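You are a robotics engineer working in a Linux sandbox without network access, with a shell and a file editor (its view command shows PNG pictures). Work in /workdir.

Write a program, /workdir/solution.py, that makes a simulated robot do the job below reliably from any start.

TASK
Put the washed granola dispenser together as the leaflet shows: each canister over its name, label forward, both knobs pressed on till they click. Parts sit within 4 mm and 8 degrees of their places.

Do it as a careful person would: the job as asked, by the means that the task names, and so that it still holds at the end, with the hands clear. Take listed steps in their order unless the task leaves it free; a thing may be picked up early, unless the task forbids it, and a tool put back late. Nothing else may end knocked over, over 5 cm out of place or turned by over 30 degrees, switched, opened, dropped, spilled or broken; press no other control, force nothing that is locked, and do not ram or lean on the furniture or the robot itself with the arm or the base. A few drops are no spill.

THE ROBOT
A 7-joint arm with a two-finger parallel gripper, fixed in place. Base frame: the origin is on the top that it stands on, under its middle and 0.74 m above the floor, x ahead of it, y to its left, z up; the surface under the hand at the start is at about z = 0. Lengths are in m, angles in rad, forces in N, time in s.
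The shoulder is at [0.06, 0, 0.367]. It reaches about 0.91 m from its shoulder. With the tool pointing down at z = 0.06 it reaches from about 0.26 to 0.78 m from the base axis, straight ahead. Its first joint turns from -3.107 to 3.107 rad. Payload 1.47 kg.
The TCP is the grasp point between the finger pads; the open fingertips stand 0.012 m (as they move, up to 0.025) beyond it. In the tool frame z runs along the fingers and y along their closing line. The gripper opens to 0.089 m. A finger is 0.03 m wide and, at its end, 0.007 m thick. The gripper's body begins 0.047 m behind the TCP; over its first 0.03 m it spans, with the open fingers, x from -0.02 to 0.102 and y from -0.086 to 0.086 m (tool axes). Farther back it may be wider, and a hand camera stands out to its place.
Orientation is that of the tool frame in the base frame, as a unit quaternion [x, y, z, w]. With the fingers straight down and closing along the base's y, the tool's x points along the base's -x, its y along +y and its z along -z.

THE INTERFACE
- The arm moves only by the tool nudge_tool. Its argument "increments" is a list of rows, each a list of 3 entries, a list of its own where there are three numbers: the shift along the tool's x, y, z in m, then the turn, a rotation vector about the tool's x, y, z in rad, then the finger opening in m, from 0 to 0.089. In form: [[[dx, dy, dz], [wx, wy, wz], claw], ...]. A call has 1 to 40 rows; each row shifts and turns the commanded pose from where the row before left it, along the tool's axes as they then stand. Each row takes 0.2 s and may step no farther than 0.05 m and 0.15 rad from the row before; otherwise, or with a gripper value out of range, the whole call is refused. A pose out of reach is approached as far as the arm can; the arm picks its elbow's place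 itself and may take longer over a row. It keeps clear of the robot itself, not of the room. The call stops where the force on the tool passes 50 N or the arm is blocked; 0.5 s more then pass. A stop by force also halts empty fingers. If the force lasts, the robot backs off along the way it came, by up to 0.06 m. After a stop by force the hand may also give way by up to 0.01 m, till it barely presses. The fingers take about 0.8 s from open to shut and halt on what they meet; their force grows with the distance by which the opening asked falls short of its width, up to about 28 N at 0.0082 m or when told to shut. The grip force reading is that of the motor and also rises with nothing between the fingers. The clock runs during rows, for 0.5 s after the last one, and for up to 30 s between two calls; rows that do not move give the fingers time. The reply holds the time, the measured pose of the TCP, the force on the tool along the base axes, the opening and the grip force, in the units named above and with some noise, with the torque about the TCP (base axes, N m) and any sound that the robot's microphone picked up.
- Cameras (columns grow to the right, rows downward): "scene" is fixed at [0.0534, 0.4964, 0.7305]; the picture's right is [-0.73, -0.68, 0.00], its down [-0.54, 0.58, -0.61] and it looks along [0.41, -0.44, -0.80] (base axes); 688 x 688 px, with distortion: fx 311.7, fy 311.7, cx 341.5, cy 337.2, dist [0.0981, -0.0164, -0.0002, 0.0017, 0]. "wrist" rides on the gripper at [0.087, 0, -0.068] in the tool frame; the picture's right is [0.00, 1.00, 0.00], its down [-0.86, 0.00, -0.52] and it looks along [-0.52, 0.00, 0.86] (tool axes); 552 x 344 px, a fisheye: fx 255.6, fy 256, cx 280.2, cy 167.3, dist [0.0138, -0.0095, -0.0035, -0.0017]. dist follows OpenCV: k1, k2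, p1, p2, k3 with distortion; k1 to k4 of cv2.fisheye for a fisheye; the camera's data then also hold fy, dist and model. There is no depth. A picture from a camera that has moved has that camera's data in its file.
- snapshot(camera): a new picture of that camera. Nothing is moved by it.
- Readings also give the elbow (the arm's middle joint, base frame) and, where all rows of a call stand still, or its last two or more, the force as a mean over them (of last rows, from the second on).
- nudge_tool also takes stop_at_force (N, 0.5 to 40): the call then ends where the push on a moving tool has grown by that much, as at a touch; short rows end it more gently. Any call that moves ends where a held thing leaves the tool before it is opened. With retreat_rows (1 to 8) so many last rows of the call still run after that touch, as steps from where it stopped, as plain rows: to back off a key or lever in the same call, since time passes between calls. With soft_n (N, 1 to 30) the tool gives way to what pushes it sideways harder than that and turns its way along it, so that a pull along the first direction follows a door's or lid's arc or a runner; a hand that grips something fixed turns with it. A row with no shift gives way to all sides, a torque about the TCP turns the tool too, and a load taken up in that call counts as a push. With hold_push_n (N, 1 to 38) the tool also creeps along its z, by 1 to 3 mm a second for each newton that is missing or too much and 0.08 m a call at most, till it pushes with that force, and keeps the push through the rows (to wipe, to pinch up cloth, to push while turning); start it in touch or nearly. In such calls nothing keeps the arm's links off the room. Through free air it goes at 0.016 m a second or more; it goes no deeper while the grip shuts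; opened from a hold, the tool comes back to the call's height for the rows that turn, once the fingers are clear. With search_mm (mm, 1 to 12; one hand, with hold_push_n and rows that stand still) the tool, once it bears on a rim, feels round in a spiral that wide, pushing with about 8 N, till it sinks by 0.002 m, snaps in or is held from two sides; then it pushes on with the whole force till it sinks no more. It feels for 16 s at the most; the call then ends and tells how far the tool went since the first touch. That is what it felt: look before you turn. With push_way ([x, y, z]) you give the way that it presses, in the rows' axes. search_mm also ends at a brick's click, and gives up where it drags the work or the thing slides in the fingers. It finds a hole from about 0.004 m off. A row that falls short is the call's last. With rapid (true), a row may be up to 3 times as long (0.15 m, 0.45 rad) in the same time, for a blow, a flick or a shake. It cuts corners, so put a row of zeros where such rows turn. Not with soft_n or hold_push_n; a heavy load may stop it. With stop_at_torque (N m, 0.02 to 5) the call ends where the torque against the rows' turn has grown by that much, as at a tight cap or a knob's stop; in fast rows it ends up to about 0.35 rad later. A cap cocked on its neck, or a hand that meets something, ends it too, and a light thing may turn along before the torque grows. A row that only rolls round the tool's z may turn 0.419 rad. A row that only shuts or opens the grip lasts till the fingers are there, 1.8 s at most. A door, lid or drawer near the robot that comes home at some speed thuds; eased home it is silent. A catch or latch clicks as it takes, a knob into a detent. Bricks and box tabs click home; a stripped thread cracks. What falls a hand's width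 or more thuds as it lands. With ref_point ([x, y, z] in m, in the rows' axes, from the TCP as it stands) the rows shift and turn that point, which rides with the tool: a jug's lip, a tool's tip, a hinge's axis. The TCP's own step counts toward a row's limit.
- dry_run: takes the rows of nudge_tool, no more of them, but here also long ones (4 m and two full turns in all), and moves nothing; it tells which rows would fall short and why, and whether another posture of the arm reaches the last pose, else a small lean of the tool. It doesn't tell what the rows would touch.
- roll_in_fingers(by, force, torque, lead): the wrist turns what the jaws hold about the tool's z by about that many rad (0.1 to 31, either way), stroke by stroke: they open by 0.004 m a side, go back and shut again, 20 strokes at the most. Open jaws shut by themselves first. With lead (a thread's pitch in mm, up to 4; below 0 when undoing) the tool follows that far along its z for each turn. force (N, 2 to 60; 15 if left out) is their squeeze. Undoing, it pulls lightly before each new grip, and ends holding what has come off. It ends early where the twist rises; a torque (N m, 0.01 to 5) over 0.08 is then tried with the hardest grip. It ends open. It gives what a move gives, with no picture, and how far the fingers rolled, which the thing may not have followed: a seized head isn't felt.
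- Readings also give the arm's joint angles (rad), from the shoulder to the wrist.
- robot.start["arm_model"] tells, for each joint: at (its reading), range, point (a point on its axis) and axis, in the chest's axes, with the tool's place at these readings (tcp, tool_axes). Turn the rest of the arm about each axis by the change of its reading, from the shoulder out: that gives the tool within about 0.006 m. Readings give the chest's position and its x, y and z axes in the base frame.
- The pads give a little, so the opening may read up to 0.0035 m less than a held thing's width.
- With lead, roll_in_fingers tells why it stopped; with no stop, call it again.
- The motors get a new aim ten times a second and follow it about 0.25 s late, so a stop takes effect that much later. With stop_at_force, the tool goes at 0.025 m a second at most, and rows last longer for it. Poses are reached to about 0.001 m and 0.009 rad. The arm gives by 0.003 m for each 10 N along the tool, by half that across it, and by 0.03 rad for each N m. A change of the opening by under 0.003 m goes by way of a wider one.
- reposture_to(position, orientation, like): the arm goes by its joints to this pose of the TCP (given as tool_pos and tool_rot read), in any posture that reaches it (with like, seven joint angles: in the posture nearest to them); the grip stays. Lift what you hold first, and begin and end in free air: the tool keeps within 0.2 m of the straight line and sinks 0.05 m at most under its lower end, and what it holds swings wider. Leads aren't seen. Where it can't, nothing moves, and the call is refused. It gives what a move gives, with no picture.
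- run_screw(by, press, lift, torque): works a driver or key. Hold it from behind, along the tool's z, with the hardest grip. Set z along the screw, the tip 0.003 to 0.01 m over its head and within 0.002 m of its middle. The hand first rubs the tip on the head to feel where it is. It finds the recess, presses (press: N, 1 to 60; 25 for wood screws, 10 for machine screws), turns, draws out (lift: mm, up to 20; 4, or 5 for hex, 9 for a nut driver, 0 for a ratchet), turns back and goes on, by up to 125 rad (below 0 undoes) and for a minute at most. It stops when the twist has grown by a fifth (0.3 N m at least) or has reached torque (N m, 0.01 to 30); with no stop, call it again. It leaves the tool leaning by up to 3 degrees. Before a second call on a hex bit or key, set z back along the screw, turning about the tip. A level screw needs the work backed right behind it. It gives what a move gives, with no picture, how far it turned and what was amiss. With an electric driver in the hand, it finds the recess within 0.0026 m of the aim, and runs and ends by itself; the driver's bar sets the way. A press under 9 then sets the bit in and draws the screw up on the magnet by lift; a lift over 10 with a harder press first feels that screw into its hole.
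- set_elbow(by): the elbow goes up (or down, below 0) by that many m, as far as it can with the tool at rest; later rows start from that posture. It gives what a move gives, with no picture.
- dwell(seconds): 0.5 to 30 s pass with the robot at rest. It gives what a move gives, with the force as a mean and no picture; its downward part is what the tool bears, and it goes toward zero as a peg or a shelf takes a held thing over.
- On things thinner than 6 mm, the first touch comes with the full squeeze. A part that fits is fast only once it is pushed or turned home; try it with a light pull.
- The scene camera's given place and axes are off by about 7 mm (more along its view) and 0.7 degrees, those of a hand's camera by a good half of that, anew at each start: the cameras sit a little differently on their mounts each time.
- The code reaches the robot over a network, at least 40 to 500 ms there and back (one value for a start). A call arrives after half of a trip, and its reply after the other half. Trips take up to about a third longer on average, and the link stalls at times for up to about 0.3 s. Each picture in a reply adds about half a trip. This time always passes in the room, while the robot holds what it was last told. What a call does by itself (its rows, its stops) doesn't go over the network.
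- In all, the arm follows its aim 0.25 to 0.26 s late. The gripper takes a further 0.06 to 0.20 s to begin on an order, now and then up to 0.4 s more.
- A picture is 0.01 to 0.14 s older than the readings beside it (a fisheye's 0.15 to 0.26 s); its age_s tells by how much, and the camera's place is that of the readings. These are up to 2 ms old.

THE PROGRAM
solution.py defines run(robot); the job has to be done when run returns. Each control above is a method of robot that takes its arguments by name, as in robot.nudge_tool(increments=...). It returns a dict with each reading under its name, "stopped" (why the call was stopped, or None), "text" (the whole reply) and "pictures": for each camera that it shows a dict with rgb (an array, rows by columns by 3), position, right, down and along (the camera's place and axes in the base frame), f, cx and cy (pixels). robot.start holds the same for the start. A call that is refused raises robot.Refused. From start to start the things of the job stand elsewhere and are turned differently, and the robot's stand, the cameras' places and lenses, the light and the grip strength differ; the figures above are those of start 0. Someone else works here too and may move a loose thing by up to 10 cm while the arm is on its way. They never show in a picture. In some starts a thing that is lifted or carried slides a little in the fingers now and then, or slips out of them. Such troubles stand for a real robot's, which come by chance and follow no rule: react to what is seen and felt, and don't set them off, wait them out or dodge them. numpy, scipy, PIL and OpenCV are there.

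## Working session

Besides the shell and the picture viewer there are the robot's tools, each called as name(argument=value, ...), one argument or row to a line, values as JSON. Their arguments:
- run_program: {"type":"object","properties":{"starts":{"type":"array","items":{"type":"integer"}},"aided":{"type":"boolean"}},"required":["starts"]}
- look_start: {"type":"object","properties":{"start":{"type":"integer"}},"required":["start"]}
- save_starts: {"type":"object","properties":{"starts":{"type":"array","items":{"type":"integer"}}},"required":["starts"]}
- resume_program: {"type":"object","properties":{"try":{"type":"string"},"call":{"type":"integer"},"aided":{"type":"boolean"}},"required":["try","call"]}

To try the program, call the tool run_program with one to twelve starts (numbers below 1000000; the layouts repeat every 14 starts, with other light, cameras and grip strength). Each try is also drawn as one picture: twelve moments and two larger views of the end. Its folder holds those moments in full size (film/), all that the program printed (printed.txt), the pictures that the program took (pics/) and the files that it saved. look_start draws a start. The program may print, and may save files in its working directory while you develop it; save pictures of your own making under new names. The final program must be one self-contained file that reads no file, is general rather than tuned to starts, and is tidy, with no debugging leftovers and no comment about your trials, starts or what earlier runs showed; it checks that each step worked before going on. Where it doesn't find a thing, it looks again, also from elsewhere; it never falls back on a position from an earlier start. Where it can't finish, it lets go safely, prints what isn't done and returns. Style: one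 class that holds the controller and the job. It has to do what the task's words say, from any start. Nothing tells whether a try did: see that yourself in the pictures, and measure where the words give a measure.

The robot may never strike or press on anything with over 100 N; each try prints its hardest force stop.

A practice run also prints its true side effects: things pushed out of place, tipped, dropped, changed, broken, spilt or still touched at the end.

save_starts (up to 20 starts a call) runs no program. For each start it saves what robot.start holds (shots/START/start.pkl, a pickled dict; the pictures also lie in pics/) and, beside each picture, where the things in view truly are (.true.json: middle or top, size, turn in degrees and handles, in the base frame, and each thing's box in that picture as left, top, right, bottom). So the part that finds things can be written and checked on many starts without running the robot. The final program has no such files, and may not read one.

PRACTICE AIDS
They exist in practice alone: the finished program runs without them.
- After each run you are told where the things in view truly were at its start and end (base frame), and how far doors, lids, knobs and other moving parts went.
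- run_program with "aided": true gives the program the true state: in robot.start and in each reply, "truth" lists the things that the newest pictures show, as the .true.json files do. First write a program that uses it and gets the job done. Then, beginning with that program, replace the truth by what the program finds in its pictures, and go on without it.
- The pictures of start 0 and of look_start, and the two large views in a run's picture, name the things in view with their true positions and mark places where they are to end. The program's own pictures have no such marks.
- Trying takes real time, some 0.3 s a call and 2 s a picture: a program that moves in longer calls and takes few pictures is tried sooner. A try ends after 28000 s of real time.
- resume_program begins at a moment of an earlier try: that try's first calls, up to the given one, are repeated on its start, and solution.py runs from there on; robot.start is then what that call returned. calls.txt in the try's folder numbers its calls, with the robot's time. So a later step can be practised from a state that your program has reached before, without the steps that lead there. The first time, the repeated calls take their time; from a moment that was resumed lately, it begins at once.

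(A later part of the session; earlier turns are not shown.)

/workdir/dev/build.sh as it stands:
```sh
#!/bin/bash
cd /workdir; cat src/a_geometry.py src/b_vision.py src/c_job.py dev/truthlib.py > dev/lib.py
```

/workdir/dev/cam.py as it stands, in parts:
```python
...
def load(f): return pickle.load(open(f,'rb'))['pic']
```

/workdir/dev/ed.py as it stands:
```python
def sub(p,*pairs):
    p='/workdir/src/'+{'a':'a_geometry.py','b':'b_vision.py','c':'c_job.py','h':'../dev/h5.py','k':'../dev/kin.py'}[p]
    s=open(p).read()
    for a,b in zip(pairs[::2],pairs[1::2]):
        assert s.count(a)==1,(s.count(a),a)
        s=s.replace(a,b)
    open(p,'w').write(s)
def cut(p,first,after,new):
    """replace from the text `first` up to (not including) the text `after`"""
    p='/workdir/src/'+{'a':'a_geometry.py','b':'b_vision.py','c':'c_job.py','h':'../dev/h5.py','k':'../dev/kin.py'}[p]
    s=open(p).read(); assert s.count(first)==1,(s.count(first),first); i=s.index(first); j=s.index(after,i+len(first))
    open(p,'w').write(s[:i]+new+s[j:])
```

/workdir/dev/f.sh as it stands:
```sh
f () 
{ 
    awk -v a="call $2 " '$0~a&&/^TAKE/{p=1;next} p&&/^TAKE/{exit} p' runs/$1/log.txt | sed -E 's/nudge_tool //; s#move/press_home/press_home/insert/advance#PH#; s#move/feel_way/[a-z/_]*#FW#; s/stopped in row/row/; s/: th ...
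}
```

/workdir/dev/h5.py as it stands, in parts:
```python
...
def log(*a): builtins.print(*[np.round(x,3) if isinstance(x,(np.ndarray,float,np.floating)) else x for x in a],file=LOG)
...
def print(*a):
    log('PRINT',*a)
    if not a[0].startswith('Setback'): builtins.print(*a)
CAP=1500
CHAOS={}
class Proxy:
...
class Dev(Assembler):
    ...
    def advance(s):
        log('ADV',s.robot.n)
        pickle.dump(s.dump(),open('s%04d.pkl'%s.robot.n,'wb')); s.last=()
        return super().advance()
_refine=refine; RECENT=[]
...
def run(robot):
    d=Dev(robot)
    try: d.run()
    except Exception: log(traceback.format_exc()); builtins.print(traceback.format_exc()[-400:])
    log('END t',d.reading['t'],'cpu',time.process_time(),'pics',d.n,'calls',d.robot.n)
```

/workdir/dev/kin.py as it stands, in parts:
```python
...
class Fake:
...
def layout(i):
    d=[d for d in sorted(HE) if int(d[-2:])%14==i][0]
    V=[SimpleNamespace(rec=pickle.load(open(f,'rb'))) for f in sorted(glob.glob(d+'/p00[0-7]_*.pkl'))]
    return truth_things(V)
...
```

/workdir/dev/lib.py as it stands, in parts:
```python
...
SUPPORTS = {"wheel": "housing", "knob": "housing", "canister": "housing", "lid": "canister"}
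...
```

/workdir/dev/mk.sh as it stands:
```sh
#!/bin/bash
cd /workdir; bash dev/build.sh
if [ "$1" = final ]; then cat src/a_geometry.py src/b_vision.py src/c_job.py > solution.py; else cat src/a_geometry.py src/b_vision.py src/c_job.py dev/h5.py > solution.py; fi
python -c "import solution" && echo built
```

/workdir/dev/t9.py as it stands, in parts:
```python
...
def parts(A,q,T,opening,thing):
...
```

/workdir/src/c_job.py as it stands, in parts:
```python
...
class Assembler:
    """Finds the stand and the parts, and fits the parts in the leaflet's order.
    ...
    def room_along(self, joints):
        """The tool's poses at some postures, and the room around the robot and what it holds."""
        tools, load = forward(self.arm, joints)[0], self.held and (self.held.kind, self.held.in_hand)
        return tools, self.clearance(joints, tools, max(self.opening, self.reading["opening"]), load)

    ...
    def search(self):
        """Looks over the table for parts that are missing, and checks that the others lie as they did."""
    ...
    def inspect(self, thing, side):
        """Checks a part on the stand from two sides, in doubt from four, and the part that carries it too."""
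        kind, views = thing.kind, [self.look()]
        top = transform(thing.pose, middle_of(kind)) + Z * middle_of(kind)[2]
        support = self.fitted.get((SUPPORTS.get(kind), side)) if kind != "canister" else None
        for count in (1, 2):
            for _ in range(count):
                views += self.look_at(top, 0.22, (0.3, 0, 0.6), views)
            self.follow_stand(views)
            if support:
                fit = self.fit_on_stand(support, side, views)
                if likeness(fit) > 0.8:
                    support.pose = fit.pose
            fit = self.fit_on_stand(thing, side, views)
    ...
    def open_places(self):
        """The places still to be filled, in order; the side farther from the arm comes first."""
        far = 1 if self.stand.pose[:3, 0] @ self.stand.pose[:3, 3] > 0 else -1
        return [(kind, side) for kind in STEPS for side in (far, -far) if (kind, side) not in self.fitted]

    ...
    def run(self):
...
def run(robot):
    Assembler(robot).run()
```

run_program(
  starts=[42,43,44,45,46,47],
  aided=true,
)

```text
start 42: the program ran to its end; ended at 835 s after 481 calls; force stops 0; side effects: none; picture: runs/020_start42/film.png
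truly, at the start (base frame, m): black spout middle [0.553, 0.07, 0.019], turned -20.0 degrees; wheel housing middle [0.645, -0.355, 0.025], turned -48.0 degrees; paddle wheel middle [0.687, 0.029, 0.02], turned -159.0 degrees; granola canister middle [0.805, -0.269, 0.068], turned -82.0 degrees; canister lid middle [0.826, -0.099, 0.016], turned -86.0 degrees; black spout middle [0.444, 0.057, 0.019], turned -126.0 degrees; wheel housing middle [0.5, -0.249, 0.025], turned -91.0 degrees; paddle wheel middle [0.342, 0.068, 0.02], turned -157.0 degrees; muesli canister middle [0.319, -0.198, 0.068], turned 172.0 degrees; canister lid middle [0.162, -0.19, 0.016], turned 41.0 degrees; ribbed knob middle [0.766, 0.101, 0.011], turned 111.0 degrees; ribbed knob middle [0.216, 0.111, 0.011], turned -124.0 degrees; leaflet middle [0.142, -0.395, 0.133], turned -174.0 degrees; dispenser stand middle [0.55, -0.121, 0.08], turned -180.0 degrees
truly, at the end (base frame, m): wheel housing middle [0.622, -0.12, 0.15], turned 1.0 degrees; paddle wheel middle [0.621, -0.11, 0.15], turned -180.0 degrees; granola canister middle [0.621, -0.12, 0.231], turned -180.0 degrees; canister lid middle [0.478, -0.122, 0.307], turned 90.0 degrees; wheel housing middle [0.478, -0.12, 0.15], turned 0.0 degrees; paddle wheel middle [0.478, -0.11, 0.15], turned 180.0 degrees; muesli canister middle [0.478, -0.121, 0.231], turned 180.0 degrees; canister lid middle [0.621, -0.12, 0.307], turned 90.0 degrees; ribbed knob middle [0.621, -0.075, 0.15], turned -180.0 degrees; ribbed knob middle [0.478, -0.075, 0.15], turned 180.0 degrees; dispenser stand middle [0.55, -0.121, 0.08], turned -180.0 degrees
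The dispenser is put together.

start 43: the program ran to its end; ended at 1446 s after 713 calls; force stops 0; side effects: none; picture: runs/020_start43/film.png
truly, at the start (base frame, m): black spout middle [0.036, -0.454, 0.019], turned -157.0 degrees; wheel housing middle [0.028, -0.243, 0.025], turned -32.0 degrees; paddle wheel middle [0.003, -0.35, 0.02], turned -45.0 degrees; granola canister middle [0.271, -0.138, 0.068], turned -113.0 degrees; canister lid middle [0.124, -0.192, 0.016], turned -43.0 degrees; black spout middle [0.185, -0.529, 0.019], turned 108.0 degrees; wheel housing middle [0.407, -0.637, 0.025], turned 13.0 degrees; paddle wheel middle [0.249, -0.587, 0.02], turned -41.0 degrees; muesli canister middle [0.463, -0.499, 0.068], turned -21.0 degrees; canister lid middle [0.611, -0.63, 0.016], turned -142.0 degrees; ribbed knob middle [-0.083, -0.199, 0.011], turned 113.0 degrees; ribbed knob middle [0.258, -0.679, 0.011], turned 178.0 degrees; dispenser stand middle [0.263, -0.374, 0.08], turned -45.0 degrees
truly, at the end (base frame, m): wheel housing middle [0.211, -0.323, 0.15], turned -45.0 degrees; paddle wheel middle [0.306, -0.433, 0.15], turned -45.0 degrees; granola canister middle [0.211, -0.323, 0.231], turned -45.0 degrees; canister lid middle [0.211, -0.324, 0.307], turned 45.0 degrees; wheel housing middle [0.313, -0.425, 0.15], turned 135.0 degrees; paddle wheel middle [0.203, -0.33, 0.15], turned -45.0 degrees; muesli canister middle [0.313, -0.426, 0.231], turned -45.0 degrees; canister lid middle [0.314, -0.427, 0.307], turned -45.0 degrees; ribbed knob middle [0.178, -0.355, 0.15], turned -45.0 degrees; ribbed knob middle [0.281, -0.458, 0.15], turned -45.0 degrees; dispenser stand middle [0.263, -0.374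, 0.08], turned -45.0 degrees
The dispenser is put together.

start 44: the program ran to its end; ended at 870 s after 487 calls; force stops 0; side effects: none; picture: runs/020_start44/film.png
truly, at the start (base frame, m): black spout middle [0.475, 0.02, 0.019], turned 137.0 degrees; wheel housing middle [0.696, -0.233, 0.025], turned -82.0 degrees; paddle wheel middle [0.72, -0.026, 0.02], turned 172.0 degrees; granola canister middle [0.704, -0.4, 0.068], turned 134.0 degrees; canister lid middle [0.825, -0.157, 0.016], turned -145.0 degrees; black spout middle [0.631, -0.03, 0.019], turned -57.0 degrees; wheel housing middle [0.081, -0.176, 0.025], turned 5.0 degrees; paddle wheel middle [0.38, -0.004, 0.02], turned 179.0 degrees; muesli canister middle [0.264, -0.251, 0.068], turned 180.0 degrees; canister lid middle [0.203, -0.121, 0.016], turned -91.0 degrees; ribbed knob middle [0.551, -0.045, 0.011], turned 90.0 degrees; ribbed knob middle [0.191, -0.009, 0.011], turned -131.0 degrees; dispenser stand middle [0.5, -0.171, 0.08], turned -180.0 degrees
truly, at the end (base frame, m): wheel housing middle [0.572, -0.17, 0.15], turned -180.0 degrees; paddle wheel middle [0.572, -0.16, 0.15], turned -180.0 degrees; granola canister middle [0.571, -0.17, 0.231], turned -180.0 degrees; canister lid middle [0.43, -0.171, 0.307], turned 0.0 degrees; wheel housing middle [0.429, -0.17, 0.15], turned 0.0 degrees; paddle wheel middle [0.429, -0.16, 0.15], turned 179.0 degrees; muesli canister middle [0.429, -0.171, 0.231], turned 180.0 degrees; canister lid middle [0.572, -0.17, 0.307], turned -90.0 degrees; ribbed knob middle [0.571, -0.125, 0.15], turned -180.0 degrees; ribbed knob middle [0.429, -0.125, 0.15], turned 179.0 degrees; dispenser stand middle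 [0.5, -0.171, 0.08], turned -180.0 degrees
The dispenser is put together.

start 45: the program ran to its end; ended at 1085 s after 588 calls; force stops 0; side effects: none; picture: runs/020_start45/film.png
truly, at the start (base frame, m): black spout middle [0.616, -0.097, 0.019], turned -113.0 degrees; wheel housing middle [0.369, -0.118, 0.025], turned -10.0 degrees; paddle wheel middle [0.279, -0.074, 0.02], turned 0.0 degrees; granola canister middle [0.375, 0.235, 0.068], turned -7.0 degrees; canister lid middle [0.237, 0.08, 0.016], turned 18.0 degrees; black spout middle [0.622, 0.204, 0.019], turned 119.0 degrees; wheel housing middle [0.483, -0.055, 0.025], turned 7.0 degrees; paddle wheel middle [0.695, -0.045, 0.02], turned -1.0 degrees; muesli canister middle [0.779, 0.152, 0.068], turned -10.0 degrees; canister lid middle [0.861, -0.084, 0.016], turned 140.0 degrees; ribbed knob middle [0.503, -0.136, 0.011], turned -93.0 degrees; ribbed knob middle [0.707, 0.043, 0.011], turned 165.0 degrees; dispenser stand middle [0.5, 0.071, 0.08], turned 0.0 degrees
truly, at the end (base frame, m): wheel housing middle [0.429, 0.07, 0.15], turned 180.0 degrees; paddle wheel middle [0.428, 0.06, 0.15], turned 180.0 degrees; granola canister middle [0.429, 0.071, 0.231], turned 0.0 degrees; canister lid middle [0.573, 0.071, 0.307], turned -1.0 degrees; wheel housing middle [0.573, 0.07, 0.15], turned 180.0 degrees; paddle wheel middle [0.573, 0.06, 0.15], turned 0.0 degrees; muesli canister middle [0.572, 0.071, 0.231], turned -1.0 degrees; canister lid middle [0.43, 0.07, 0.307], turned -91.0 degrees; ribbed knob middle [0.573, 0.025, 0.15], turned -180.0 degrees; ribbed knob middle [0.428, 0.025, 0.15], turned 0.0 degrees; dispenser stand middle [0.5,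 0.071, 0.08], turned 0.0 degrees
The dispenser is put together.

start 46: the program ran to its end; ended at 1120 s after 617 calls; force stops 0; side effects: none; picture: runs/020_start46/film.png
truly, at the start (base frame, m): black spout middle [0.494, -0.277, 0.019], turned 1.0 degrees; wheel housing middle [0.187, -0.136, 0.025], turned 12.0 degrees; paddle wheel middle [0.316, -0.289, 0.02], turned -3.0 degrees; granola canister middle [0.321, 0.022, 0.068], turned -91.0 degrees; canister lid middle [0.064, -0.251, 0.016], turned 27.0 degrees; black spout middle [0.789, -0.229, 0.019], turned -116.0 degrees; wheel housing middle [0.504, 0.042, 0.025], turned -35.0 degrees; paddle wheel middle [0.649, -0.277, 0.02], turned 11.0 degrees; muesli canister middle [0.648, -0.044, 0.068], turned 138.0 degrees; canister lid middle [0.86, -0.097, 0.016], turned 12.0 degrees; ribbed knob middle [0.248, -0.285, 0.011], turned 141.0 degrees; ribbed knob middle [0.416, -0.274, 0.011], turned 138.0 degrees; dispenser stand middle [0.4, -0.129, 0.08], turned 0.0 degrees; leaflet middle [0.816, 0.163, 0.133], turned -1.0 degrees
truly, at the end (base frame, m): wheel housing middle [0.329, -0.13, 0.15], turned 0.0 degrees; paddle wheel middle [0.329, -0.14, 0.15], turned 0.0 degrees; granola canister middle [0.329, -0.13, 0.231], turned 0.0 degrees; canister lid middle [0.33, -0.129, 0.307], turned 90.0 degrees; wheel housing middle [0.471, -0.129, 0.15], turned 180.0 degrees; paddle wheel middle [0.472, -0.14, 0.15], turned 0.0 degrees; muesli canister middle [0.472, -0.129, 0.231], turned -1.0 degrees; canister lid middle [0.473, -0.128, 0.307], turned 179.0 degrees; ribbed knob middle [0.329, -0.175, 0.15], turned 180.0 degrees; ribbed knob middle [0.472, -0.175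, 0.15], turned 0.0 degrees; dispenser stand middle [0.4, -0.129, 0.08], turned 0.0 degrees
The dispenser is put together.

start 47: the program ran to its end; ended at 1024 s after 550 calls; force stops 0; side effects: none; picture: runs/020_start47/film.png
truly, at the start (base frame, m): black spout middle [0.481, 0.018, 0.019], turned -75.0 degrees; wheel housing middle [0.617, -0.073, 0.025], turned 76.0 degrees; paddle wheel middle [0.563, 0.06, 0.02], turned 175.0 degrees; granola canister middle [0.62, -0.33, 0.068], turned -159.0 degrees; canister lid middle [0.77, -0.122, 0.016], turned 157.0 degrees; black spout middle [0.177, -0.128, 0.019], turned 71.0 degrees; wheel housing middle [0.181, -0.259, 0.025], turned 69.0 degrees; paddle wheel middle [0.238, 0.022, 0.02], turned -146.0 degrees; muesli canister middle [0.414, -0.326, 0.068], turned -8.0 degrees; canister lid middle [0.031, -0.231, 0.016], turned -23.0 degrees; ribbed knob middle [0.388, 0.054, 0.011], turned 133.0 degrees; ribbed knob middle [0.164, -0.015, 0.011], turned -177.0 degrees; leaflet middle [0.027, -0.438, 0.133], turned -178.0 degrees
truly, at the end (base frame, m): wheel housing middle [0.472, -0.17, 0.15], turned 1.0 degrees; paddle wheel middle [0.472, -0.16, 0.15], turned -180.0 degrees; granola canister middle [0.472, -0.17, 0.231], turned -179.0 degrees; canister lid middle [0.473, -0.17, 0.307], turned -179.0 degrees; wheel housing middle [0.329, -0.17, 0.15], turned -180.0 degrees; paddle wheel middle [0.329, -0.16, 0.15], turned 179.0 degrees; muesli canister middle [0.329, -0.17, 0.231], turned -180.0 degrees; canister lid middle [0.33, -0.169, 0.307], turned 90.0 degrees; ribbed knob middle [0.472, -0.125, 0.15], turned 0.0 degrees; ribbed knob middle [0.329, -0.125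, 0.15], turned 180.0 degrees; dispenser stand middle [0.4, -0.171, 0.08], turned -180.0 degrees
The dispenser is put together.
```

```bash
cd /workdir; ls runs/020_start43 | grep -v "^[ps][0-9]"; W=1300 bash dev/sum.sh runs/020_* | sed 's/SURVEY.*missing//'; cat dev/sum.sh
```

```text
calls.txt
calls2.txt
film
film.png
log.txt
pics
printed.txt
solution.py
== runs/020_start42
 []; sp0.8/0@48 sp1.0/7@82 ho0.4/0@116 ho1.6/0@151 wh1.0/7@185 wh1.7/7@222 kn1.8/48@259 kn3.5/24@294 [refused] ca1.0/15@334 ca0.7/0@369 li0.8/15@404 li1.7/40@441 {The dispenser is put together.} {END t 835.4 cpu 184.663 pics 88 calls 481} 

== runs/020_start43
 []; sp0.8/0@49 sp0.9/0@87 ho0.5/7@121 ho1.0/15@156 [press 5.9] wh1.0/7@203 {the wheel slipped out of the fingers.} [search] wh1.3/7@245 wh1.7/7@282 kn1.7/48@320 kn3.2/15@356 ca1.6/0@392 >put li4.7/40@421 >put ca0.7/0@452 ca0.9/0@487 li1.1/32@521 [unseated canister 4.918 1.12] [unseated lid 4.895 1.164] [unseated canister 4.35 1.374] [unseated lid 4.611 1.455] {the canister does not sit in its place.} li2.2/7@562 >put ca0.7/1@592 li0.3/7@630 li1.5/15@666 {The dispenser is put together.} {END t 1446.0 cpu 334.26 pics 128 calls 713} 

== runs/020_start44
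 []; sp0.8/0@50 sp1.0/0@86 ho0.5/0@120 ho1.5/15@155 wh1.0/7@194 wh1.4/15@230 kn1.7/48@266 kn3.8/32@304 ca0.8/7@341 ca0.7/0@375 li1.0/15@410 li2.3/48@447 {The dispenser is put together.} {END t 870.3 cpu 209.182 pics 88 calls 487} 

== runs/020_start45
 []; sp0.8/0@54 sp0.8/0@90 ho0.6/7@128 ho0.8/7@166 wh1.0/7@200 [press 6.1] wh1.7/19@250 {the wheel slipped out of the fingers.} [search] wh3.7/24@291 >put wh1.8/15@323 kn1.7/48@361 kn1.7/56@399 ca0.7/0@436 ca0.7/0@470 li0.9/15@505 li1.1/32@549 {The dispenser is put together.} {END t 1084.8 cpu 239.47 pics 105 calls 588} 

== runs/020_start46
 []; sp0.8/0@50 sp1.3/15@86 ho0.5/7@124 [press 6.0] [press 5.9] ho2.0/24@180 {the housing is not where it was.} ca1.3/7@193 >put ca1.3/15@222 >put ho6.3/24@250 wh1.0/7@292 wh1.1/7@330 kn1.8/48@366 kn2.1/48@401 [refused] li4.2/32@439 >put ca0.7/0@472 ca0.8/0@506 li0.3/7@543 li0.5/15@578 {The dispenser is put together.} {END t 1119.8 cpu 252.026 pics 107 calls 617} 

== runs/020_start47
 []; sp1.0/0@49 ho3.5/7@85 >put sp8.3/40@116 >put sp1.2/7@151 ho0.4/0@186 ho0.6/8@222 wh1.0/7@256 wh3.1/34@293 kn2.3/48@329 [refused] kn4.2/32@370 ca0.7/0@406 ca0.8/0@440 li0.3/7@475 li0.7/15@510 {The dispenser is put together.} {END t 1023.7 cpu 221.284 pics 96 calls 550} 

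#!/bin/bash
# short story of each run
for d in "$@"; do echo "== $d"; grep -E "^SURVEY|^TAKE|^PRINT|^PUT|REFUSED|route None|^SEARCH|^END|MOVED|False left|seated [a-z]* False|Traceback" $d/log.txt | awk '
/^SURVEY/{sub(/ mount.*red/," red"); printf "%s; ",$0; next}
/^TAKE/{for(i=1;i<=NF;i++){if($i=="cost")c=$(i+1); if($i=="lean")l=$(i+1); if($i=="call")k=$(i+1)}; printf "%s%.1f/%s@%s ",substr($2,1,2),c,l,k; next}
/^PUT/{printf ">put "; next}
/^SEARCH/{printf "[search] "; next}
/press/{printf "[press %.1f] ",$5; next}
/seated/{printf "[unseated %s %s %s] ",$3,$6,$7; next}
/REFUSED/{printf "[refused] "; next}
/MOVED/{printf "[stand moved] "; next}
/route None/{next}
{sub(/PRINT /,""); sub(/Setback: /,""); printf "{%s} ",$0}' | sed -E 's/(\{[^}]*\} )\1+/\1(rep) /g' | cut -c1-${W:-1500}; echo; done
```

```bash
cd /workdir && source dev/f.sh; f 020_start43 452; f 020_start43 487; f 020_start43 521; f 020_start43 156; f 020_start46 124;  f 020_start45 200
```

```text
   p083_follow_part follow canister 0.269 err [-0.5 -0.8 -0.5] yaw -0.3 tilt 0/0 like [(1.07, 525), (0.54, 525), (0.49, 525), (0.49, 525)] 
   p084_follow_part follow canister 0.346 err [-0.8 -0.6 -0.5] yaw -0.3 tilt 0/0 like [(0.97, 482), (0.48, 482), (0.46, 482), (0.45, 482)] 
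   gripped 0.003
   p085_insert hand 1 steady 0.84 err [-0.6 -0.2  0.8] slid 0.87 err [-0.4  0.1  0.4] shift [-0.   1.5  0.2] turn 0.7
   p086_has_slid hand 1 steady 0.95 err [-1.1  0.4  0.6] slid 1.01 err [-0.7  1.3 -0.1] shift [ 0.3  1.7 -0.7] turn 0.4
   STOP 480 19 3 move/press_home/press_home/insert/insert t 963.8 [0.2772, -0.4615, 0.2884] F [0.0, -1.3, -1.8] op 0.0028 25.2 row 19
   press canister True left -0.637 clicked False
ADV 482
   p088_inspect seated canister True misfit 1.847 0.514 err [ 0.4 -1.  -0.1] yaw -0.4 tilt 0/0 like 1.157 2
ADV 487
   p089_follow_part follow canister 0.63 err [-1.2 -0.8 -0.5] yaw 0.1 tilt 0/0 like [(1.05, 526), (1.05, 526), (0.51, 526), (0.49, 526)] 
   p090_follow_part follow canister 0.273 err [-1.1 -0.6 -0.5] yaw 0.2 tilt 0/0 like [(1.01, 479), (0.98, 481), (0.46, 481), (0.47, 481)] 
   gripped 0.003
   p091_insert hand 1 steady 1.05 err [-0.2  0.9 -0.2] slid 1.07 err [-0.8  0.5 -0.2] shift [-1.6 -0.8  0.4] turn 0.2
   p092_has_slid hand 1 steady 1.10 err [-0.3  0.5 -0.3] slid 1.11 err [-0.6  0.2 -0.5] shift [-0.6 -0.5 -0.2] turn 0.1
   STOP 514 19 3 move/press_home/press_home/insert/insert t 1030.3 [0.2472, -0.2874, 0.2899] F [0.1, 0.6, -1.9] op 0.0029 25.3 row 17
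   press canister True left 1.151 clicked False
ADV 516
   p094_inspect seated canister True misfit 0.923 0.323 err [-0.1 -1.4 -0.1] yaw -0.2 tilt 0/0 like 1.062 2
ADV 521
   p095_follow_part follow lid 0.145 err [-1.  -0.3 -0.5] yaw -0.2 tilt 0/0 like [(1.02, 139), (0.92, 139), (0.3, 110), (0.14, 125)] 
   p096_follow_part follow lid 0.364 err [-0.7 -0.1 -0.5] yaw -0.1 tilt 0/0 like [(0.86, 131), (0.71, 130), (0.15, 134), (0.14, 170)] 
   gripped 0.024
   p097_insert hand 1 steady 1.05 err [-0.  -0.3  0.2] slid 1.09 err [-0.7 -0.  -0.8] shift [-1.7  0.4 -1.9] turn 0.8
   p098_has_slid hand 1 steady 1.00 err [-0.2  0.5  0.4] slid 1.10 err [-0.2  0.2 -0.8] shift [-0.9  0.  -1.2] turn 0.5
   STOP 549 16 3 move/press_home/press_home/insert/insert t 1095.2 [0.3106, -0.4291, 0.3346] F [-1.2, 0.7, 0.7] op 0.0236 28.2 row 16
   press lid True left 0.492 clicked False
ADV 551
   p100_inspect seated canister False misfit 4.918 1.12 err [ 0.2 -1.2  4.8] yaw 0.8 tilt 1/0 like 1.253 2
   p100_inspect seated lid False misfit 4.895 1.164 err [-0.5 -1.1  0.1] yaw 0.4 tilt 0/0 like 1.014 2
   p102_inspect seated canister False misfit 4.35 1.374 err [-0.1 -0.7  4.4] yaw 0.8 tilt 1/0 like 1.231 4
   p102_inspect seated lid False misfit 4.611 1.455 err [-0.6 -1.2 -0. ] yaw 0.4 tilt 0/0 like 1.061 4
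PRINT Setback: the canister does not sit in its place.
ADV 562
   p034_follow_part follow housing 0.767 err [-1.  -0.3  0. ] yaw 0.1 tilt 0/0 like [(1.17, 350), (1.17, 350), (0.93, 317), (0.59, 219)] 
   p035_follow_part follow housing 0.447 err [-1.   0.2  0. ] yaw 0.2 tilt 0/0 like [(1.07, 302), (1.07, 302), (0.89, 220), (0.58, 125)] 
   gripped 0.058
   p036_insert hand 1 steady 1.08 err [ 0.3 -0.  -0. ] slid 1.08 err [ 0.5  0.4 -0.1] shift [ 0.4  0.8 -0.1] turn 0.1
   p037_has_slid hand 1 steady 1.07 err [ 0.4  0.9 -0.5] slid 1.07 err [ 0.6  1.1 -0.5] shift [0.4 0.2 0.1] turn 0.1
   STOP 184 19 3 move/press_home/press_home/insert/insert t 357.6 [0.2103, -0.3252, 0.1724] F [-0.4, 0.6, 0.0] op 0.058 27.9 row 12
   STOP 185 9 4 move/press_home/press_home/insert/insert t 359.2 [0.2103, -0.3254, 0.1727] F [0.4, 1.5, 0.4] op 0.058 26.9 row 4
   press housing False left 5.863 clicked False
   p038_insert hand 1 steady 1.09 err [-0.2  0.6 -0.5] slid 1.09 err [-0.4  0.8 -0.6] shift [-0.4  0.3 -0.1] turn 0.1
   p039_has_slid hand 1 steady 1.10 err [ 0.8  0.6 -0.4] slid 1.10 err [ 0.9  0.4 -0.4] shift [ 0.2 -0.4 -0.1] turn 0.0
   STOP 195 20 3 move/press_home/press_home/insert/insert t 376.0 [0.2107, -0.3252, 0.17] F [-3.0, 1.9, -0.1] op 0.058 27.7 row 15
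   STOP 196 7 4 move/press_home/press_home/insert/insert t 378.2 [0.2106, -0.3254, 0.1674] F [-2.3, 1.5, 1.8] op 0.058 27.8 row 7
   press housing True left 0.655 clicked False
ADV 198
   p041_inspect seated housing True misfit 0.378 0.137 err [-1.  -0.7  0.3] yaw -0.1 tilt 0/0 like 1.076 2
ADV 203
   p027_follow_part follow housing 0.507 err [0.5 0.4 0. ] yaw -0.5 tilt 0/0 like [(1.15, 360), (1.15, 360), (0.92, 331), (0.43, 350)] 
   p028_follow_part follow housing 0.43 err [0.6 0.8 0. ] yaw -0.5 tilt 0/0 like [(1.12, 346), (1.1, 346), (0.84, 317), (0.66, 209)] 
   gripped 0.058
   p029_insert hand 1 steady 1.21 err [ 0.  -0.  -0.3] slid 1.22 err [ 0.3  0.2 -0.1] shift [0.5 0.4 0.3] turn 0.1
   p030_has_slid hand 1 steady 1.16 err [-0.4  0.6 -0.5] slid 1.16 err [ 0.   0.9 -0.6] shift [ 0.8  0.6 -0.2] turn 0.1
   STOP 153 20 3 move/press_home/press_home/insert/insert t 279.0 [0.4732, -0.1311, 0.1715] F [-0.2, -1.2, -0.5] op 0.058 27.6 row 12
   STOP 154 9 4 move/press_home/press_home/insert/insert t 280.4 [0.4734, -0.1311, 0.1716] F [-0.4, -1.1, -0.4] op 0.058 27.4 row 3
   press housing False left 6.01 clicked False
   p031_insert hand 1 steady 1.21 err [-0.1  0.6 -0.3] slid 1.21 err [ 0.3  0.9 -0.2] shift [0.7 0.5 0.1] turn 0.0
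   p032_has_slid hand 1 steady 1.16 err [-0.2  0.5 -0.8] slid 1.16 err [ 0.1  0.6 -0.8] shift [ 0.5  0.2 -0.1] turn 0.0
   STOP 164 19 3 move/press_home/press_home/insert/insert t 294.6 [0.4731, -0.1311, 0.1716] F [-0.8, -1.9, 0.6] op 0.058 28.0 row 14
   STOP 165 10 4 move/press_home/press_home/insert/insert t 295.9 [0.4731, -0.1311, 0.1715] F [-1.4, -1.9, -0.2] op 0.058 28.1 row 4
   press housing False left 5.933 clicked False
   p033_insert hand 1 steady 1.21 err [ 0.2  0.6 -0.2] slid 1.21 err [ 0.5  0.9 -0.4] shift [ 0.4  0.6 -0.3] turn 0.0
   STOP 173 20 3 move/press_home/press_home/insert/insert t 310.0 [0.4722, -0.1313, 0.1657] F [-0.3, -0.3, 0.9] op 0.058 28.0 row 19
   press housing True left 0.282 clicked False
ADV 175
   p035_inspect seated housing True misfit 1.081 0.182 err [1.  0.1 0.3] yaw 0.1 tilt 0/0 like 1.131 2
ADV 180
   p040_follow_part follow wheel 0.391 err [ 1.5  0.7 -0.6] yaw 0.0 tilt 0/90 like [(0.95, 200), (0.95, 200), (0.91, 198), (0.17, 203)] 
   p041_follow_part follow wheel 0.542 err [ 1.3  0.2 -0.6] yaw -0.2 tilt 0/90 like [(0.83, 196), (0.78, 196), (0.74, 196), (0.11, 32)] 
   gripped 0.008
   p042_insert hand 1 steady 0.89 err [-0.4  0.8 -0.3] slid 0.88 err [-0.3  1.1 -0.2] shift [0.1 0.6 0.4] turn 0.8
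   p043_has_slid hand 1 steady 0.84 err [-0.1  0.7  0.1] slid 0.87 err [ 3.4  0.4 -3. ] shift [ 3.4  0.1 -2.3] turn 2.0
   STOP 229 11 3 move/press_home/press_home/insert/insert t 419.7 [0.5733, 0.0204, 0.17] F [0.1, -1.2, -0.4] op 0.0076 23.9 row 5
   STOP 230 8 4 move/press_home/press_home/insert/insert t 421.4 [0.5732, 0.0199, 0.169] F [-0.4, -2.1, -0.1] op 0.0076 24.2 row 5
   press wheel False left 6.109 clicked False
   p044_insert hand 1 steady 0.89 err [-0.   0.4 -0.2] slid 0.88 err [-0.   0.6 -0.4] shift [ 0.   0.4 -0.6] turn 1.4
   p045_has_slid hand 1 steady 0.87 err [0.3 0.3 0.6] slid 0.86 err [0.4 0.4 0.4] shift [ 0.1  0.2 -0.3] turn 0.4
   STOP 241 11 3 move/press_home/press_home/insert/insert t 451.2 [0.5742, 0.0198, 0.1689] F [-1.2, -1.3, 0.5] op 0.0076 24.2 row 7
   press wheel True left -0.646 clicked False
ADV 245
   p047_inspect seated housing True misfit 1.032 0.305 err [ 0.8 -0.3  0.3] yaw -0.1 tilt 0/0 like 1.081 2
   p047_inspect seated wheel True misfit 0.906 0.723 err [1.4 0.6 0.3] yaw 0.6 tilt 15/90 like 0.984 2
ADV 250
```

```bash
cd /workdir/dev && python - <<'E'
from ed import *
sub('c','''        support = self.fitted.get((SUPPORTS.get(kind), side)) if kind != "canister" else None
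''','''        support = self.fitted.get(("housing", side)) if kind in ("wheel", "knob") else None
''','"""Checks a part on the stand from two sides, in doubt from four, and the part that carries it too."""','"""Checks a part on the stand from two sides, in doubt from four; with a wheel or a knob, its housing too."""')
E
bash build.sh; cat > k3.py <<'E'
from kin import *
class K2(K):
    def route_to(s,g):
        r=Assembler.route_to(s,g)
        if r is None:
            pair=np.array([s.joints,g]); T,room=s.room_along(pair); print('NONE',s.held and s.held.kind,pair,T[:,:3,3],T[:,:3,2],room,file=sys.stderr)
            from t9 import parts
            o=parts(s,pair,T,max(s.opening,s.reading['opening']),None)
            for j in (0,1): print(sorted([(int(1000*v[j]),k) for k,v in o.items()])[:4],file=sys.stderr)
        return r
i=int(sys.argv[1]); R=Fake(pickle.load(open(f'../shots/{i}/start.pkl','rb'))); k=K2(R); k.truth=layout(i); k.run(); print(k.out)
E
python k3.py 1; grep -l "no clear way" ../runs/01[4-9]*/log.txt ../runs/02*/log.txt; source f.sh; cd ..; f 020_start43 203 | head -30;  f 020_start45 250 | head -30
```

```text
Setback: there is no clear way.
The dispenser is put together.
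 sp0.8/0 sp0.9/0 ho0.5/7 ho1.0/15 wh1.0/8 wh1.3/7 kn1.7/56 kn3.2/15 caC1.6/0>put li4.7/40>put caA0.7/0 ca0.9/0 li1.1/32 li1.6/15 liA1.8/24
../runs/014_start16/log.txt
   p042_follow_part follow wheel 0.435 err [-0.  -0.  -0.6] yaw -0.5 tilt 0/90 like [(1.0, 200), (1.0, 200), (0.94, 198), (0.06, 126)] 
   p043_follow_part follow wheel 0.157 err [ 0.1  0.  -0.6] yaw -0.3 tilt 0/90 like [(0.84, 195), (0.79, 195), (0.79, 191), (0.22, 53)] 
   gripped 0.008
   STOP 221 reposture_to 0 None travel/insert/insert/advance/advance t 426.3 [0.2642, -0.5646, 0.294] F [1.0, -0.2, 0.2] op 0.0 8.6 None ['heard: thud
PRINT Setback: the wheel slipped out of the fingers.
ADV 221
SEARCH ['wheel'] [array([ 0.2642, -0.5646,  0.    ])]
  searched cpu 9.212 missing []
   stand [ 0.262 -0.374  0.   ] like 1.049 13495 err [-0.9 -0.2  0. ] yaw 0.0 tilt 0/0 0
   leaflet [ 0.66  -0.529  0.   ] like 1.338 437 err [ 0.3 -0.6  0. ] yaw 0.1 tilt 0/0 0
   knob [ 0.258 -0.68   0.   ] like 1.298 534 err [-0.4 -0.9 -0.5] yaw 1.4 tilt 0/0 0
   knob [-0.084 -0.199  0.   ] like 1.214 177 err [-1.4 -0.4 -0.5] yaw 6.8 tilt 0/0 0
   canister [ 0.463 -0.5    0.   ] like 1.115 2710 err [-0.3 -0.7 -0.5] yaw -0.0 tilt 0/0 -0.25
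   wheel [ 0.01  -0.344  0.019] like 1.09 881 err [-0.5 -0.8 -0.6] yaw -0.0 tilt 0/90 0
   lid [ 0.124 -0.193  0.   ] like 1.114 1028 err [-0.5 -1.5 -0.5] yaw -0.3 tilt 0/0 0
   lid [ 0.609 -0.63   0.   ] like 1.117 727 err [-1.7 -0.4 -0.5] yaw -0.0 tilt 0/0 0
   canister [ 0.27  -0.139  0.   ] like 0.978 2373 err [-1.  -1.4 -0.5] yaw -0.1 tilt 0/0 0.22
   spout [ 0.312 -0.427  0.087] like 1.053 2214 err [-0.9 -0.7 -0.2] yaw -0.3 tilt 0/0 0
   spout [ 0.209 -0.324  0.087] like 1.011 2357 err [-0.8 -0.4 -0.3] yaw 0.5 tilt 0/0 0
   housing [ 0.312 -0.426  0.125] like 1.096 1722 err [-1.1 -0.2 -0.4] yaw 0.3 tilt 0/0 0
   housing [ 0.21  -0.325  0.125] like 1.039 1744 err [-1.2  0.2  0.3] yaw -0.1 tilt 0/0 0
   wheel [ 0.182 -0.45   0.019] like 1.074 1028 err [-0.1 -0.9 -0.6] yaw 0.4 tilt 0/90 0
   p048_follow_part follow wheel 0.45 err [ 0.6  0.2 -0.6] yaw -0.6 tilt 0/90 like [(1.04, 212), (1.04, 212), (0.98, 211), (0.58, 208)] 
   p049_follow_part follow wheel 0.568 err [ 1.  -0.2 -0.6] yaw -0.3 tilt 0/90 like [(0.91, 205), (0.85, 205), (0.82, 206), (0.47, 190)] 
   gripped 0.008
   STOP 267 reposture_to 0 None travel/insert/insert/advance/advance t 497.7 [0.4834, -0.056, 0.3078] F [-0.2, -0.1, -0.1] op 0.0 17.0 the held thing 
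   STOP 268 3 None heed/travel/insert/insert/advance t 498.6 [0.4834, -0.0561, 0.3077] F [0.1, 0.5, 0.5] op 0.0 17.9 row 1: the held thing left the to
PRINT Setback: the wheel slipped out of the fingers.
ADV 268
SEARCH ['wheel'] [array([ 0.4834, -0.0561,  0.    ])]
  searched cpu 11.515 missing []
   stand [0.501 0.071 0.   ] like 1.03 13942 err [0.9 0.3 0. ] yaw -0.0 tilt 0/0 0
   leaflet [0.893 0.244 0.   ] like 1.33 598 err [0.6 0.9 0. ] yaw 0.3 tilt 0/0 0
   knob [ 0.504 -0.136  0.   ] like 1.29 354 err [ 1.1 -0.2 -0.5] yaw 3.2 tilt 0/0 0
   knob [0.708 0.043 0.   ] like 1.293 528 err [ 0.6 -0.4 -0.5] yaw -0.9 tilt 0/0 0
   lid [ 0.861 -0.084  0.   ] like 1.075 1290 err [-0.2 -0.2 -0.5] yaw 0.5 tilt 0/0 0
   canister [0.78  0.152 0.   ] like 0.994 1981 err [ 0.7  0.4 -0.5] yaw 0.2 tilt 0/0 -0.49
   lid [0.238 0.08  0.   ] like 1.101 1334 err [ 1.  -0.5 -0.5] yaw 0.2 tilt 0/0 0
   canister [0.375 0.235 0.   ] like 0.998 3315 err [ 0.5 -0.1 -0.5] yaw -0.3 tilt 0/0 0.24
   spout [0.574 0.069 0.087] like 1.029 1721 err [ 0.6  0.  -0.1] yaw -0.2 tilt 0/0 0
   spout [0.429 0.07  0.087] like 0.972 2360 err [ 0.7 -0.  -0.2] yaw 0.6 tilt 0/0 0
   housing [0.574 0.07  0.125] like 1.093 1989 err [ 0.8 -0.3  0.3] yaw -0.1 tilt 0/0 0
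   housing [0.429 0.069 0.125] like 1.041 2130 err [ 0.1  0.1 -0.1] yaw 0.0 tilt 0/0 0
   wheel [0.573 0.071 0.15 ] like 1.082 751 err [1.4 0.6 0.3] yaw 0.6 tilt 15/90 0
   wheel [ 0.413 -0.032  0.019] like 1.016 795 err [ 0.8 -0.5 -0.6] yaw -179.4 tilt 0/90 0NONE None [[-1.31  0.18  0.    1.55  0.41  1.51 -0.46]
 [-1.48 -0.36  0.    2.98  0.31  0.73  0.58]] [[ 0.28 -0.47  0.43]
 [ 0.11 -0.21  0.15]] [[ 0.37  0.18 -0.91]
 [ 0.19  0.2  -0.96]] [0.03 0.01]
[(92, 'fing-lid13'), (101, 'fing-canister11'), (131, 'palm-lid13'), (134, 'fing-canister12')]
[(5, 'arm-col'), (8, 'arm-ped'), (23, 'palm-canister12'), (45, 'fing-ped')]
```

```bash
cd /workdir/dev && cat > s2.py <<'E'
import glob,re,sys,collections
takes=collections.Counter(); slips=collections.defaultdict(list); runs=0
for d in sorted(sum([glob.glob('../runs/'+a) for a in sys.argv[1:]],[])):
    try: L=open(d+'/log.txt').read().split('\n')
    except: continue
    runs+=1; chaos=False; C=open(d+'/calls2.txt').read().split('\n') if glob.glob(d+'/calls2.txt') else []
    for i,l in enumerate(L):
        if l.startswith('TAKE'): kind=l.split()[1]; chaos=False; lean=re.search(r'lean (\d+)',l).group(1)
        if 'gripped' in l: takes[kind]+=1; w=l.split()[1]
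        if 'CHAOS' in l: chaos=True
        if 'slipped out' in l and not chaos:
            m=[x for x in L[max(i-3,0):i] if 'STOP' in x]
            slips[kind].append(d[8:]+' w%s lean%s '%(w,lean)+(' '.join(m[0].split()[2:3]+m[0].split()[5:6])[:40] if m else ''))
print(runs,takes)
for k,v in slips.items(): print(k,len(v)); [print('   ',x) for x in v]
E
python s2.py '01[3-9]*' '02*'
```

```text
40 Counter({'spout': 85, 'housing': 83, 'wheel': 83, 'knob': 83, 'canister': 63, 'lid': 59})
wheel 7
    014_start16 w0.008 lean7 
    015_start25 w0.003 lean0 
    015_start26 w0.008 lean19 
    016_start25 w0.008 lean34 reposture_to travel/insert/advance/advan
    017_start20 w0.008 lean15 nudge_tool move/leave_by/take/take/advan
    020_start43 w0.008 lean7 reposture_to travel/insert/insert/advanc
    020_start45 w0.008 lean19 reposture_to travel/insert/insert/advanc
spout 2
    015_start20 w0.058 lean7 nudge_tool move/feel_way/travel/insert/a
    016_start20 w0.058 lean0 reposture_to travel/insert/advance/advan
knob 10
    015_start20 w0.035 lean56 nudge_tool move/feel_way/insert/advance/
    015_start20 w0.034 lean56 nudge_tool move/leave_by/take/take/advan
    015_start20 w0.036 lean48 nudge_tool move/settle/insert/advance/ad
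    015_start20 w0.033 lean17 nudge_tool move/press_home/press_home/in
    015_start25 w0.034 lean55 
    015_start25 w0.034 lean16 nudge_tool move/press_home/press_home/in
    015_start25 w0.034 lean48 nudge_tool move/press_home/press_home/in
    016_start20 w0.035 lean48 reposture_to travel/insert/advance/advan
    016_start32 w0.008 lean48 
    017_start32 w0.007 lean48 
canister 1
    017_start32 w0.024 lean0 
lid 2
    019_start30 w0.023 lean48 
    019_start37 w0.024 lean15 reposture_to travel/insert/insert/advanc
```

```bash
cd /workdir/dev && python - <<'E'
from ed import *
sub('h','CHAOS={}','CHAOS=dict(wheel=.6,knob=.6,spout=.15,housing=.15,most=2)\nUNTIL="canister"',
"        log('ADV',s.robot.n)\n","        log('ADV',s.robot.n)\n        if s.open_places()[0][0]==UNTIL: raise KeyError('until')\n",
"builtins.print(traceback.format_exc()[-400:])","builtins.print(traceback.format_exc()[-40:])")
E
bash mk.sh
```

```text
built
```

run_program(
  starts=[48,49,50,51,52,53],
  aided=true,
)

```text
start 48: the program ran to its end; ended at 3191 s after 1500 calls; force stops 0; side effects: none; picture: runs/021_start48/film.png
truly, at the start (base frame, m): black spout middle [0.454, 0.081, 0.019], turned 147.0 degrees; wheel housing middle [0.142, 0.244, 0.025], turned 149.0 degrees; paddle wheel middle [0.38, 0.0, 0.02], turned 27.0 degrees; granola canister middle [0.174, 0.393, 0.068], turned -63.0 degrees; canister lid middle [0.199, -0.077, 0.016], turned 68.0 degrees; black spout middle [0.567, 0.154, 0.019], turned -64.0 degrees; wheel housing middle [0.577, 0.4, 0.025], turned -131.0 degrees; paddle wheel middle [0.651, 0.289, 0.02], turned 26.0 degrees; muesli canister middle [0.507, 0.489, 0.068], turned 36.0 degrees; canister lid middle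 [0.72, 0.421, 0.016], turned -25.0 degrees; ribbed knob middle [0.32, -0.133, 0.011], turned -169.0 degrees; ribbed knob middle [0.567, 0.595, 0.011], turned 121.0 degrees; dispenser stand middle [0.374, 0.263, 0.08], turned 45.0 degrees
truly, at the end (base frame, m): black spout middle [0.324, 0.211, 0.106], turned 134.0 degrees; wheel housing middle [0.324, 0.212, 0.15], turned 45.0 degrees; paddle wheel middle [0.253, 0.155, 0.02], turned 40.0 degrees; granola canister middle [0.174, 0.393, 0.068], turned -63.0 degrees; canister lid middle [0.199, -0.077, 0.016], turned 68.0 degrees; wheel housing middle [0.425, 0.313, 0.15], turned -135.0 degrees; paddle wheel middle [0.432, 0.305, 0.15], turned 45.0 degrees; muesli canister middle [0.515, 0.475, 0.068], turned 30.0 degrees; canister lid middle [0.72, 0.421, 0.016], turned -24.0 degrees; ribbed knob middle [0.457, 0.281, 0.15], turned 45.0 degrees; ribbed knob middle [0.567, 0.595, 0.011], turned 121.0 degrees; dispenser stand middle [0.374, 0.263, 0.08], turned 45.0 degrees
^^^^^^^^^^^^^^^^^^
KeyError: 'call cap'

start 49: the program ran to its end; ended at 3418 s after 1500 calls; force stops 0; side effects: disp knob0 on the floor; picture: runs/021_start49/film.png
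truly, at the start (base frame, m): black spout middle [0.501, 0.013, 0.019], turned -115.0 degrees; wheel housing middle [0.724, -0.16, 0.025], turned -151.0 degrees; paddle wheel middle [0.658, -0.01, 0.02], turned -150.0 degrees; granola canister middle [0.79, -0.296, 0.068], turned -121.0 degrees; canister lid middle [0.876, -0.113, 0.016], turned 153.0 degrees; black spout middle [0.192, 0.032, 0.019], turned -121.0 degrees; wheel housing middle [0.572, -0.335, 0.025], turned 49.0 degrees; paddle wheel middle [0.313, -0.021, 0.02], turned 166.0 degrees; muesli canister middle [0.264, -0.249, 0.068], turned -76.0 degrees; canister lid middle [0.077, -0.24, 0.016], turned 32.0 degrees; ribbed knob middle [0.752, -0.077, 0.011], turned 128.0 degrees; ribbed knob middle [0.185, -0.067, 0.011], turned -88.0 degrees; leaflet middle [0.15, -0.437, 0.133], turned -179.0 degrees; dispenser stand middle [0.5, -0.171, 0.08], turned -180.0 degrees
truly, at the end (base frame, m): wheel housing middle [0.428, -0.17, 0.15], turned 180.0 degrees; paddle wheel middle [0.429, -0.16, 0.15], turned 180.0 degrees; granola canister middle [0.79, -0.296, 0.068], turned -121.0 degrees; canister lid middle [0.876, -0.113, 0.016], turned 153.0 degrees; wheel housing middle [0.572, -0.17, 0.15], turned 0.0 degrees; paddle wheel middle [0.572, -0.16, 0.15], turned 180.0 degrees; muesli canister middle [0.264, -0.249, 0.068], turned -76.0 degrees; canister lid middle [0.077, -0.24, 0.016], turned 32.0 degrees; ribbed knob middle [0.223, 0.705, -0.729], turned -96.0 degrees; ribbed knob middle [0.572, -0.125, 0.15], turned 180.0 degrees; leaflet middle [0.15, -0.437, 0.133], turned -179.0 degrees
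^^^^^^^^^^^^^^^^^^
KeyError: 'call cap'

start 50: the program ran to its end; ended at 1103 s after 563 calls; force stops 0; side effects: none; picture: runs/021_start50/film.png
truly, at the start (base frame, m): black spout middle [0.23, -0.192, 0.019], turned -39.0 degrees; wheel housing middle [0.189, -0.059, 0.025], turned -45.0 degrees; paddle wheel middle [0.1, -0.18, 0.02], turned -55.0 degrees; granola canister middle [0.526, -0.003, 0.068], turned -67.0 degrees; canister lid middle [0.206, 0.091, 0.016], turned -106.0 degrees; black spout middle [0.358, -0.337, 0.019], turned 29.0 degrees; wheel housing middle [0.556, -0.371, 0.025], turned -6.0 degrees; paddle wheel middle [0.394, -0.456, 0.02], turned -56.0 degrees; muesli canister middle [0.75, -0.415, 0.068], turned -9.0 degrees; canister lid middle [0.658, -0.551, 0.016], turned -74.0 degrees; ribbed knob middle [0.153, -0.226, 0.011], turned -175.0 degrees; ribbed knob middle [0.512, -0.517, 0.011], turned -175.0 degrees; dispenser stand middle [0.404, -0.161, 0.08], turned -45.0 degrees
truly, at the end (base frame, m): wheel housing middle [0.353, -0.112, 0.15], turned -45.0 degrees; paddle wheel middle [0.447, -0.221, 0.15], turned -45.0 degrees; granola canister middle [0.526, -0.003, 0.068], turned -67.0 degrees; canister lid middle [0.206, 0.091, 0.016], turned -106.0 degrees; wheel housing middle [0.455, -0.213, 0.15], turned -45.0 degrees; paddle wheel middle [0.346, -0.119, 0.15], turned -46.0 degrees; muesli canister middle [0.75, -0.415, 0.068], turned -9.0 degrees; canister lid middle [0.658, -0.551, 0.016], turned -74.0 degrees; ribbed knob middle [0.422, -0.246, 0.15], turned -45.0 degrees; ribbed knob middle [0.32, -0.144, 0.15], turned -46.0 degrees; dispenser stand middle [0.404, -0.161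, 0.08], turned -45.0 degrees
^^^^^^^^^^^^^^^^^^^^^
KeyError: 'until'

start 51: the program ran to its end; ended at 2554 s after 1000 calls; force stops 0; side effects: disp wheel1 on the floor; picture: runs/021_start51/film.png
truly, at the start (base frame, m): black spout middle [0.364, 0.313, 0.019], turned 144.0 degrees; wheel housing middle [0.299, -0.012, 0.025], turned 78.0 degrees; paddle wheel middle [0.185, -0.038, 0.02], turned 15.0 degrees; granola canister middle [0.242, 0.271, 0.068], turned 1.0 degrees; canister lid middle [0.181, 0.116, 0.016], turned 82.0 degrees; black spout middle [0.591, -0.083, 0.019], turned 108.0 degrees; wheel housing middle [0.763, -0.076, 0.025], turned -142.0 degrees; paddle wheel middle [0.675, -0.002, 0.02], turned -2.0 degrees; muesli canister middle [0.679, 0.185, 0.068], turned 85.0 degrees; canister lid middle [0.878, 0.184, 0.016], turned 131.0 degrees; ribbed knob middle [0.415, -0.008, 0.011], turned -150.0 degrees; ribbed knob middle [0.512, -0.063, 0.011], turned 26.0 degrees; dispenser stand middle [0.45, 0.121, 0.08], turned 0.0 degrees
truly, at the end (base frame, m): black spout middle [0.378, 0.12, 0.106], turned -180.0 degrees; wheel housing middle [0.379, 0.119, 0.15], turned 180.0 degrees; paddle wheel middle [0.185, -0.038, 0.02], turned 15.0 degrees; granola canister middle [0.242, 0.271, 0.068], turned 1.0 degrees; canister lid middle [0.181, 0.116, 0.016], turned 82.0 degrees; black spout middle [0.522, 0.12, 0.106], turned 0.0 degrees; wheel housing middle [0.523, 0.119, 0.15], turned 0.0 degrees; muesli canister middle [0.679, 0.185, 0.068], turned 85.0 degrees; canister lid middle [0.878, 0.184, 0.016], turned 131.0 degrees; ribbed knob middle [0.415, -0.008, 0.011], turned -150.0 degrees; ribbed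 knob middle [0.512, -0.063, 0.011], turned 26.0 degrees; dispenser stand middle [0.45, 0.121, 0.08], turned 0.0 degrees
Not done: left wheel, right wheel, left knob, right knob, left canister, right canister, left lid, right lid.

start 52: the program ran to its end; ended at 3620 s after 1500 calls; force stops 0; side effects: disp knob1 on the floor; picture: runs/021_start52/film.png
truly, at the start (base frame, m): black spout middle [0.556, -0.158, 0.019], turned -89.0 degrees; wheel housing middle [0.438, -0.06, 0.025], turned 86.0 degrees; paddle wheel middle [0.262, -0.091, 0.02], turned -7.0 degrees; granola canister middle [0.249, 0.138, 0.068], turned 30.0 degrees; canister lid middle [0.457, 0.254, 0.016], turned 60.0 degrees; black spout middle [0.435, -0.156, 0.019], turned 178.0 degrees; wheel housing middle [0.734, 0.035, 0.025], turned 64.0 degrees; paddle wheel middle [0.73, -0.102, 0.02], turned -17.0 degrees; muesli canister middle [0.735, 0.155, 0.068], turned 0.0 degrees; canister lid middle [0.876, -0.003, 0.016], turned 46.0 degrees; ribbed knob middle [0.331, -0.056, 0.011], turned 129.0 degrees; ribbed knob middle [0.839, -0.155, 0.011], turned -33.0 degrees
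truly, at the end (base frame, m): wheel housing middle [0.573, 0.07, 0.15], turned 180.0 degrees; paddle wheel middle [0.572, 0.06, 0.15], turned 0.0 degrees; granola canister middle [0.249, 0.138, 0.068], turned 30.0 degrees; canister lid middle [0.457, 0.254, 0.016], turned 60.0 degrees; wheel housing middle [0.429, 0.069, 0.15], turned 180.0 degrees; paddle wheel middle [0.429, 0.057, 0.15], turned 0.0 degrees; muesli canister middle [0.735, 0.16, 0.068], turned 2.0 degrees; canister lid middle [0.876, -0.003, 0.016], turned 46.0 degrees; ribbed knob middle [0.572, 0.025, 0.15], turned 0.0 degrees; ribbed knob middle [0.566, -0.263, -0.723], turned 51.0 degrees
^^^^^^^^^^^^^^^^^^
KeyError: 'call cap'

start 53: the program ran to its end; ended at 1181 s after 668 calls; force stops 0; side effects: none; picture: runs/021_start53/film.png
truly, at the start (base frame, m): black spout middle [0.465, 0.03, 0.019], turned -138.0 degrees; wheel housing middle [0.163, 0.077, 0.025], turned 104.0 degrees; paddle wheel middle [0.195, -0.021, 0.02], turned -28.0 degrees; granola canister middle [0.184, 0.365, 0.068], turned 30.0 degrees; canister lid middle [0.02, 0.252, 0.016], turned 5.0 degrees; black spout middle [0.696, 0.022, 0.019], turned 96.0 degrees; wheel housing middle [0.466, 0.347, 0.025], turned -2.0 degrees; paddle wheel middle [0.593, -0.027, 0.02], turned -7.0 degrees; muesli canister middle [0.659, 0.153, 0.068], turned 169.0 degrees; canister lid middle [0.826, 0.081, 0.016], turned -76.0 degrees; ribbed knob middle [0.282, -0.018, 0.011], turned 99.0 degrees; ribbed knob middle [0.414, -0.054, 0.011], turned 35.0 degrees; dispenser stand middle [0.4, 0.171, 0.08], turned 0.0 degrees
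truly, at the end (base frame, m): wheel housing middle [0.472, 0.17, 0.15], turned 180.0 degrees; paddle wheel middle [0.329, 0.16, 0.15], turned 0.0 degrees; granola canister middle [0.184, 0.365, 0.068], turned 30.0 degrees; canister lid middle [0.02, 0.252, 0.016], turned 5.0 degrees; wheel housing middle [0.329, 0.17, 0.15], turned 0.0 degrees; paddle wheel middle [0.472, 0.16, 0.15], turned 180.0 degrees; muesli canister middle [0.659, 0.153, 0.068], turned 169.0 degrees; canister lid middle [0.826, 0.081, 0.016], turned -76.0 degrees; ribbed knob middle [0.472, 0.125, 0.15], turned 180.0 degrees; ribbed knob middle [0.329, 0.125, 0.15], turned 0.0 degrees; dispenser stand middle [0.4, 0.171, 0.08], turned 0.0 degrees
^^^^^^^^^^^^^^^^^^^^^
KeyError: 'until'
```

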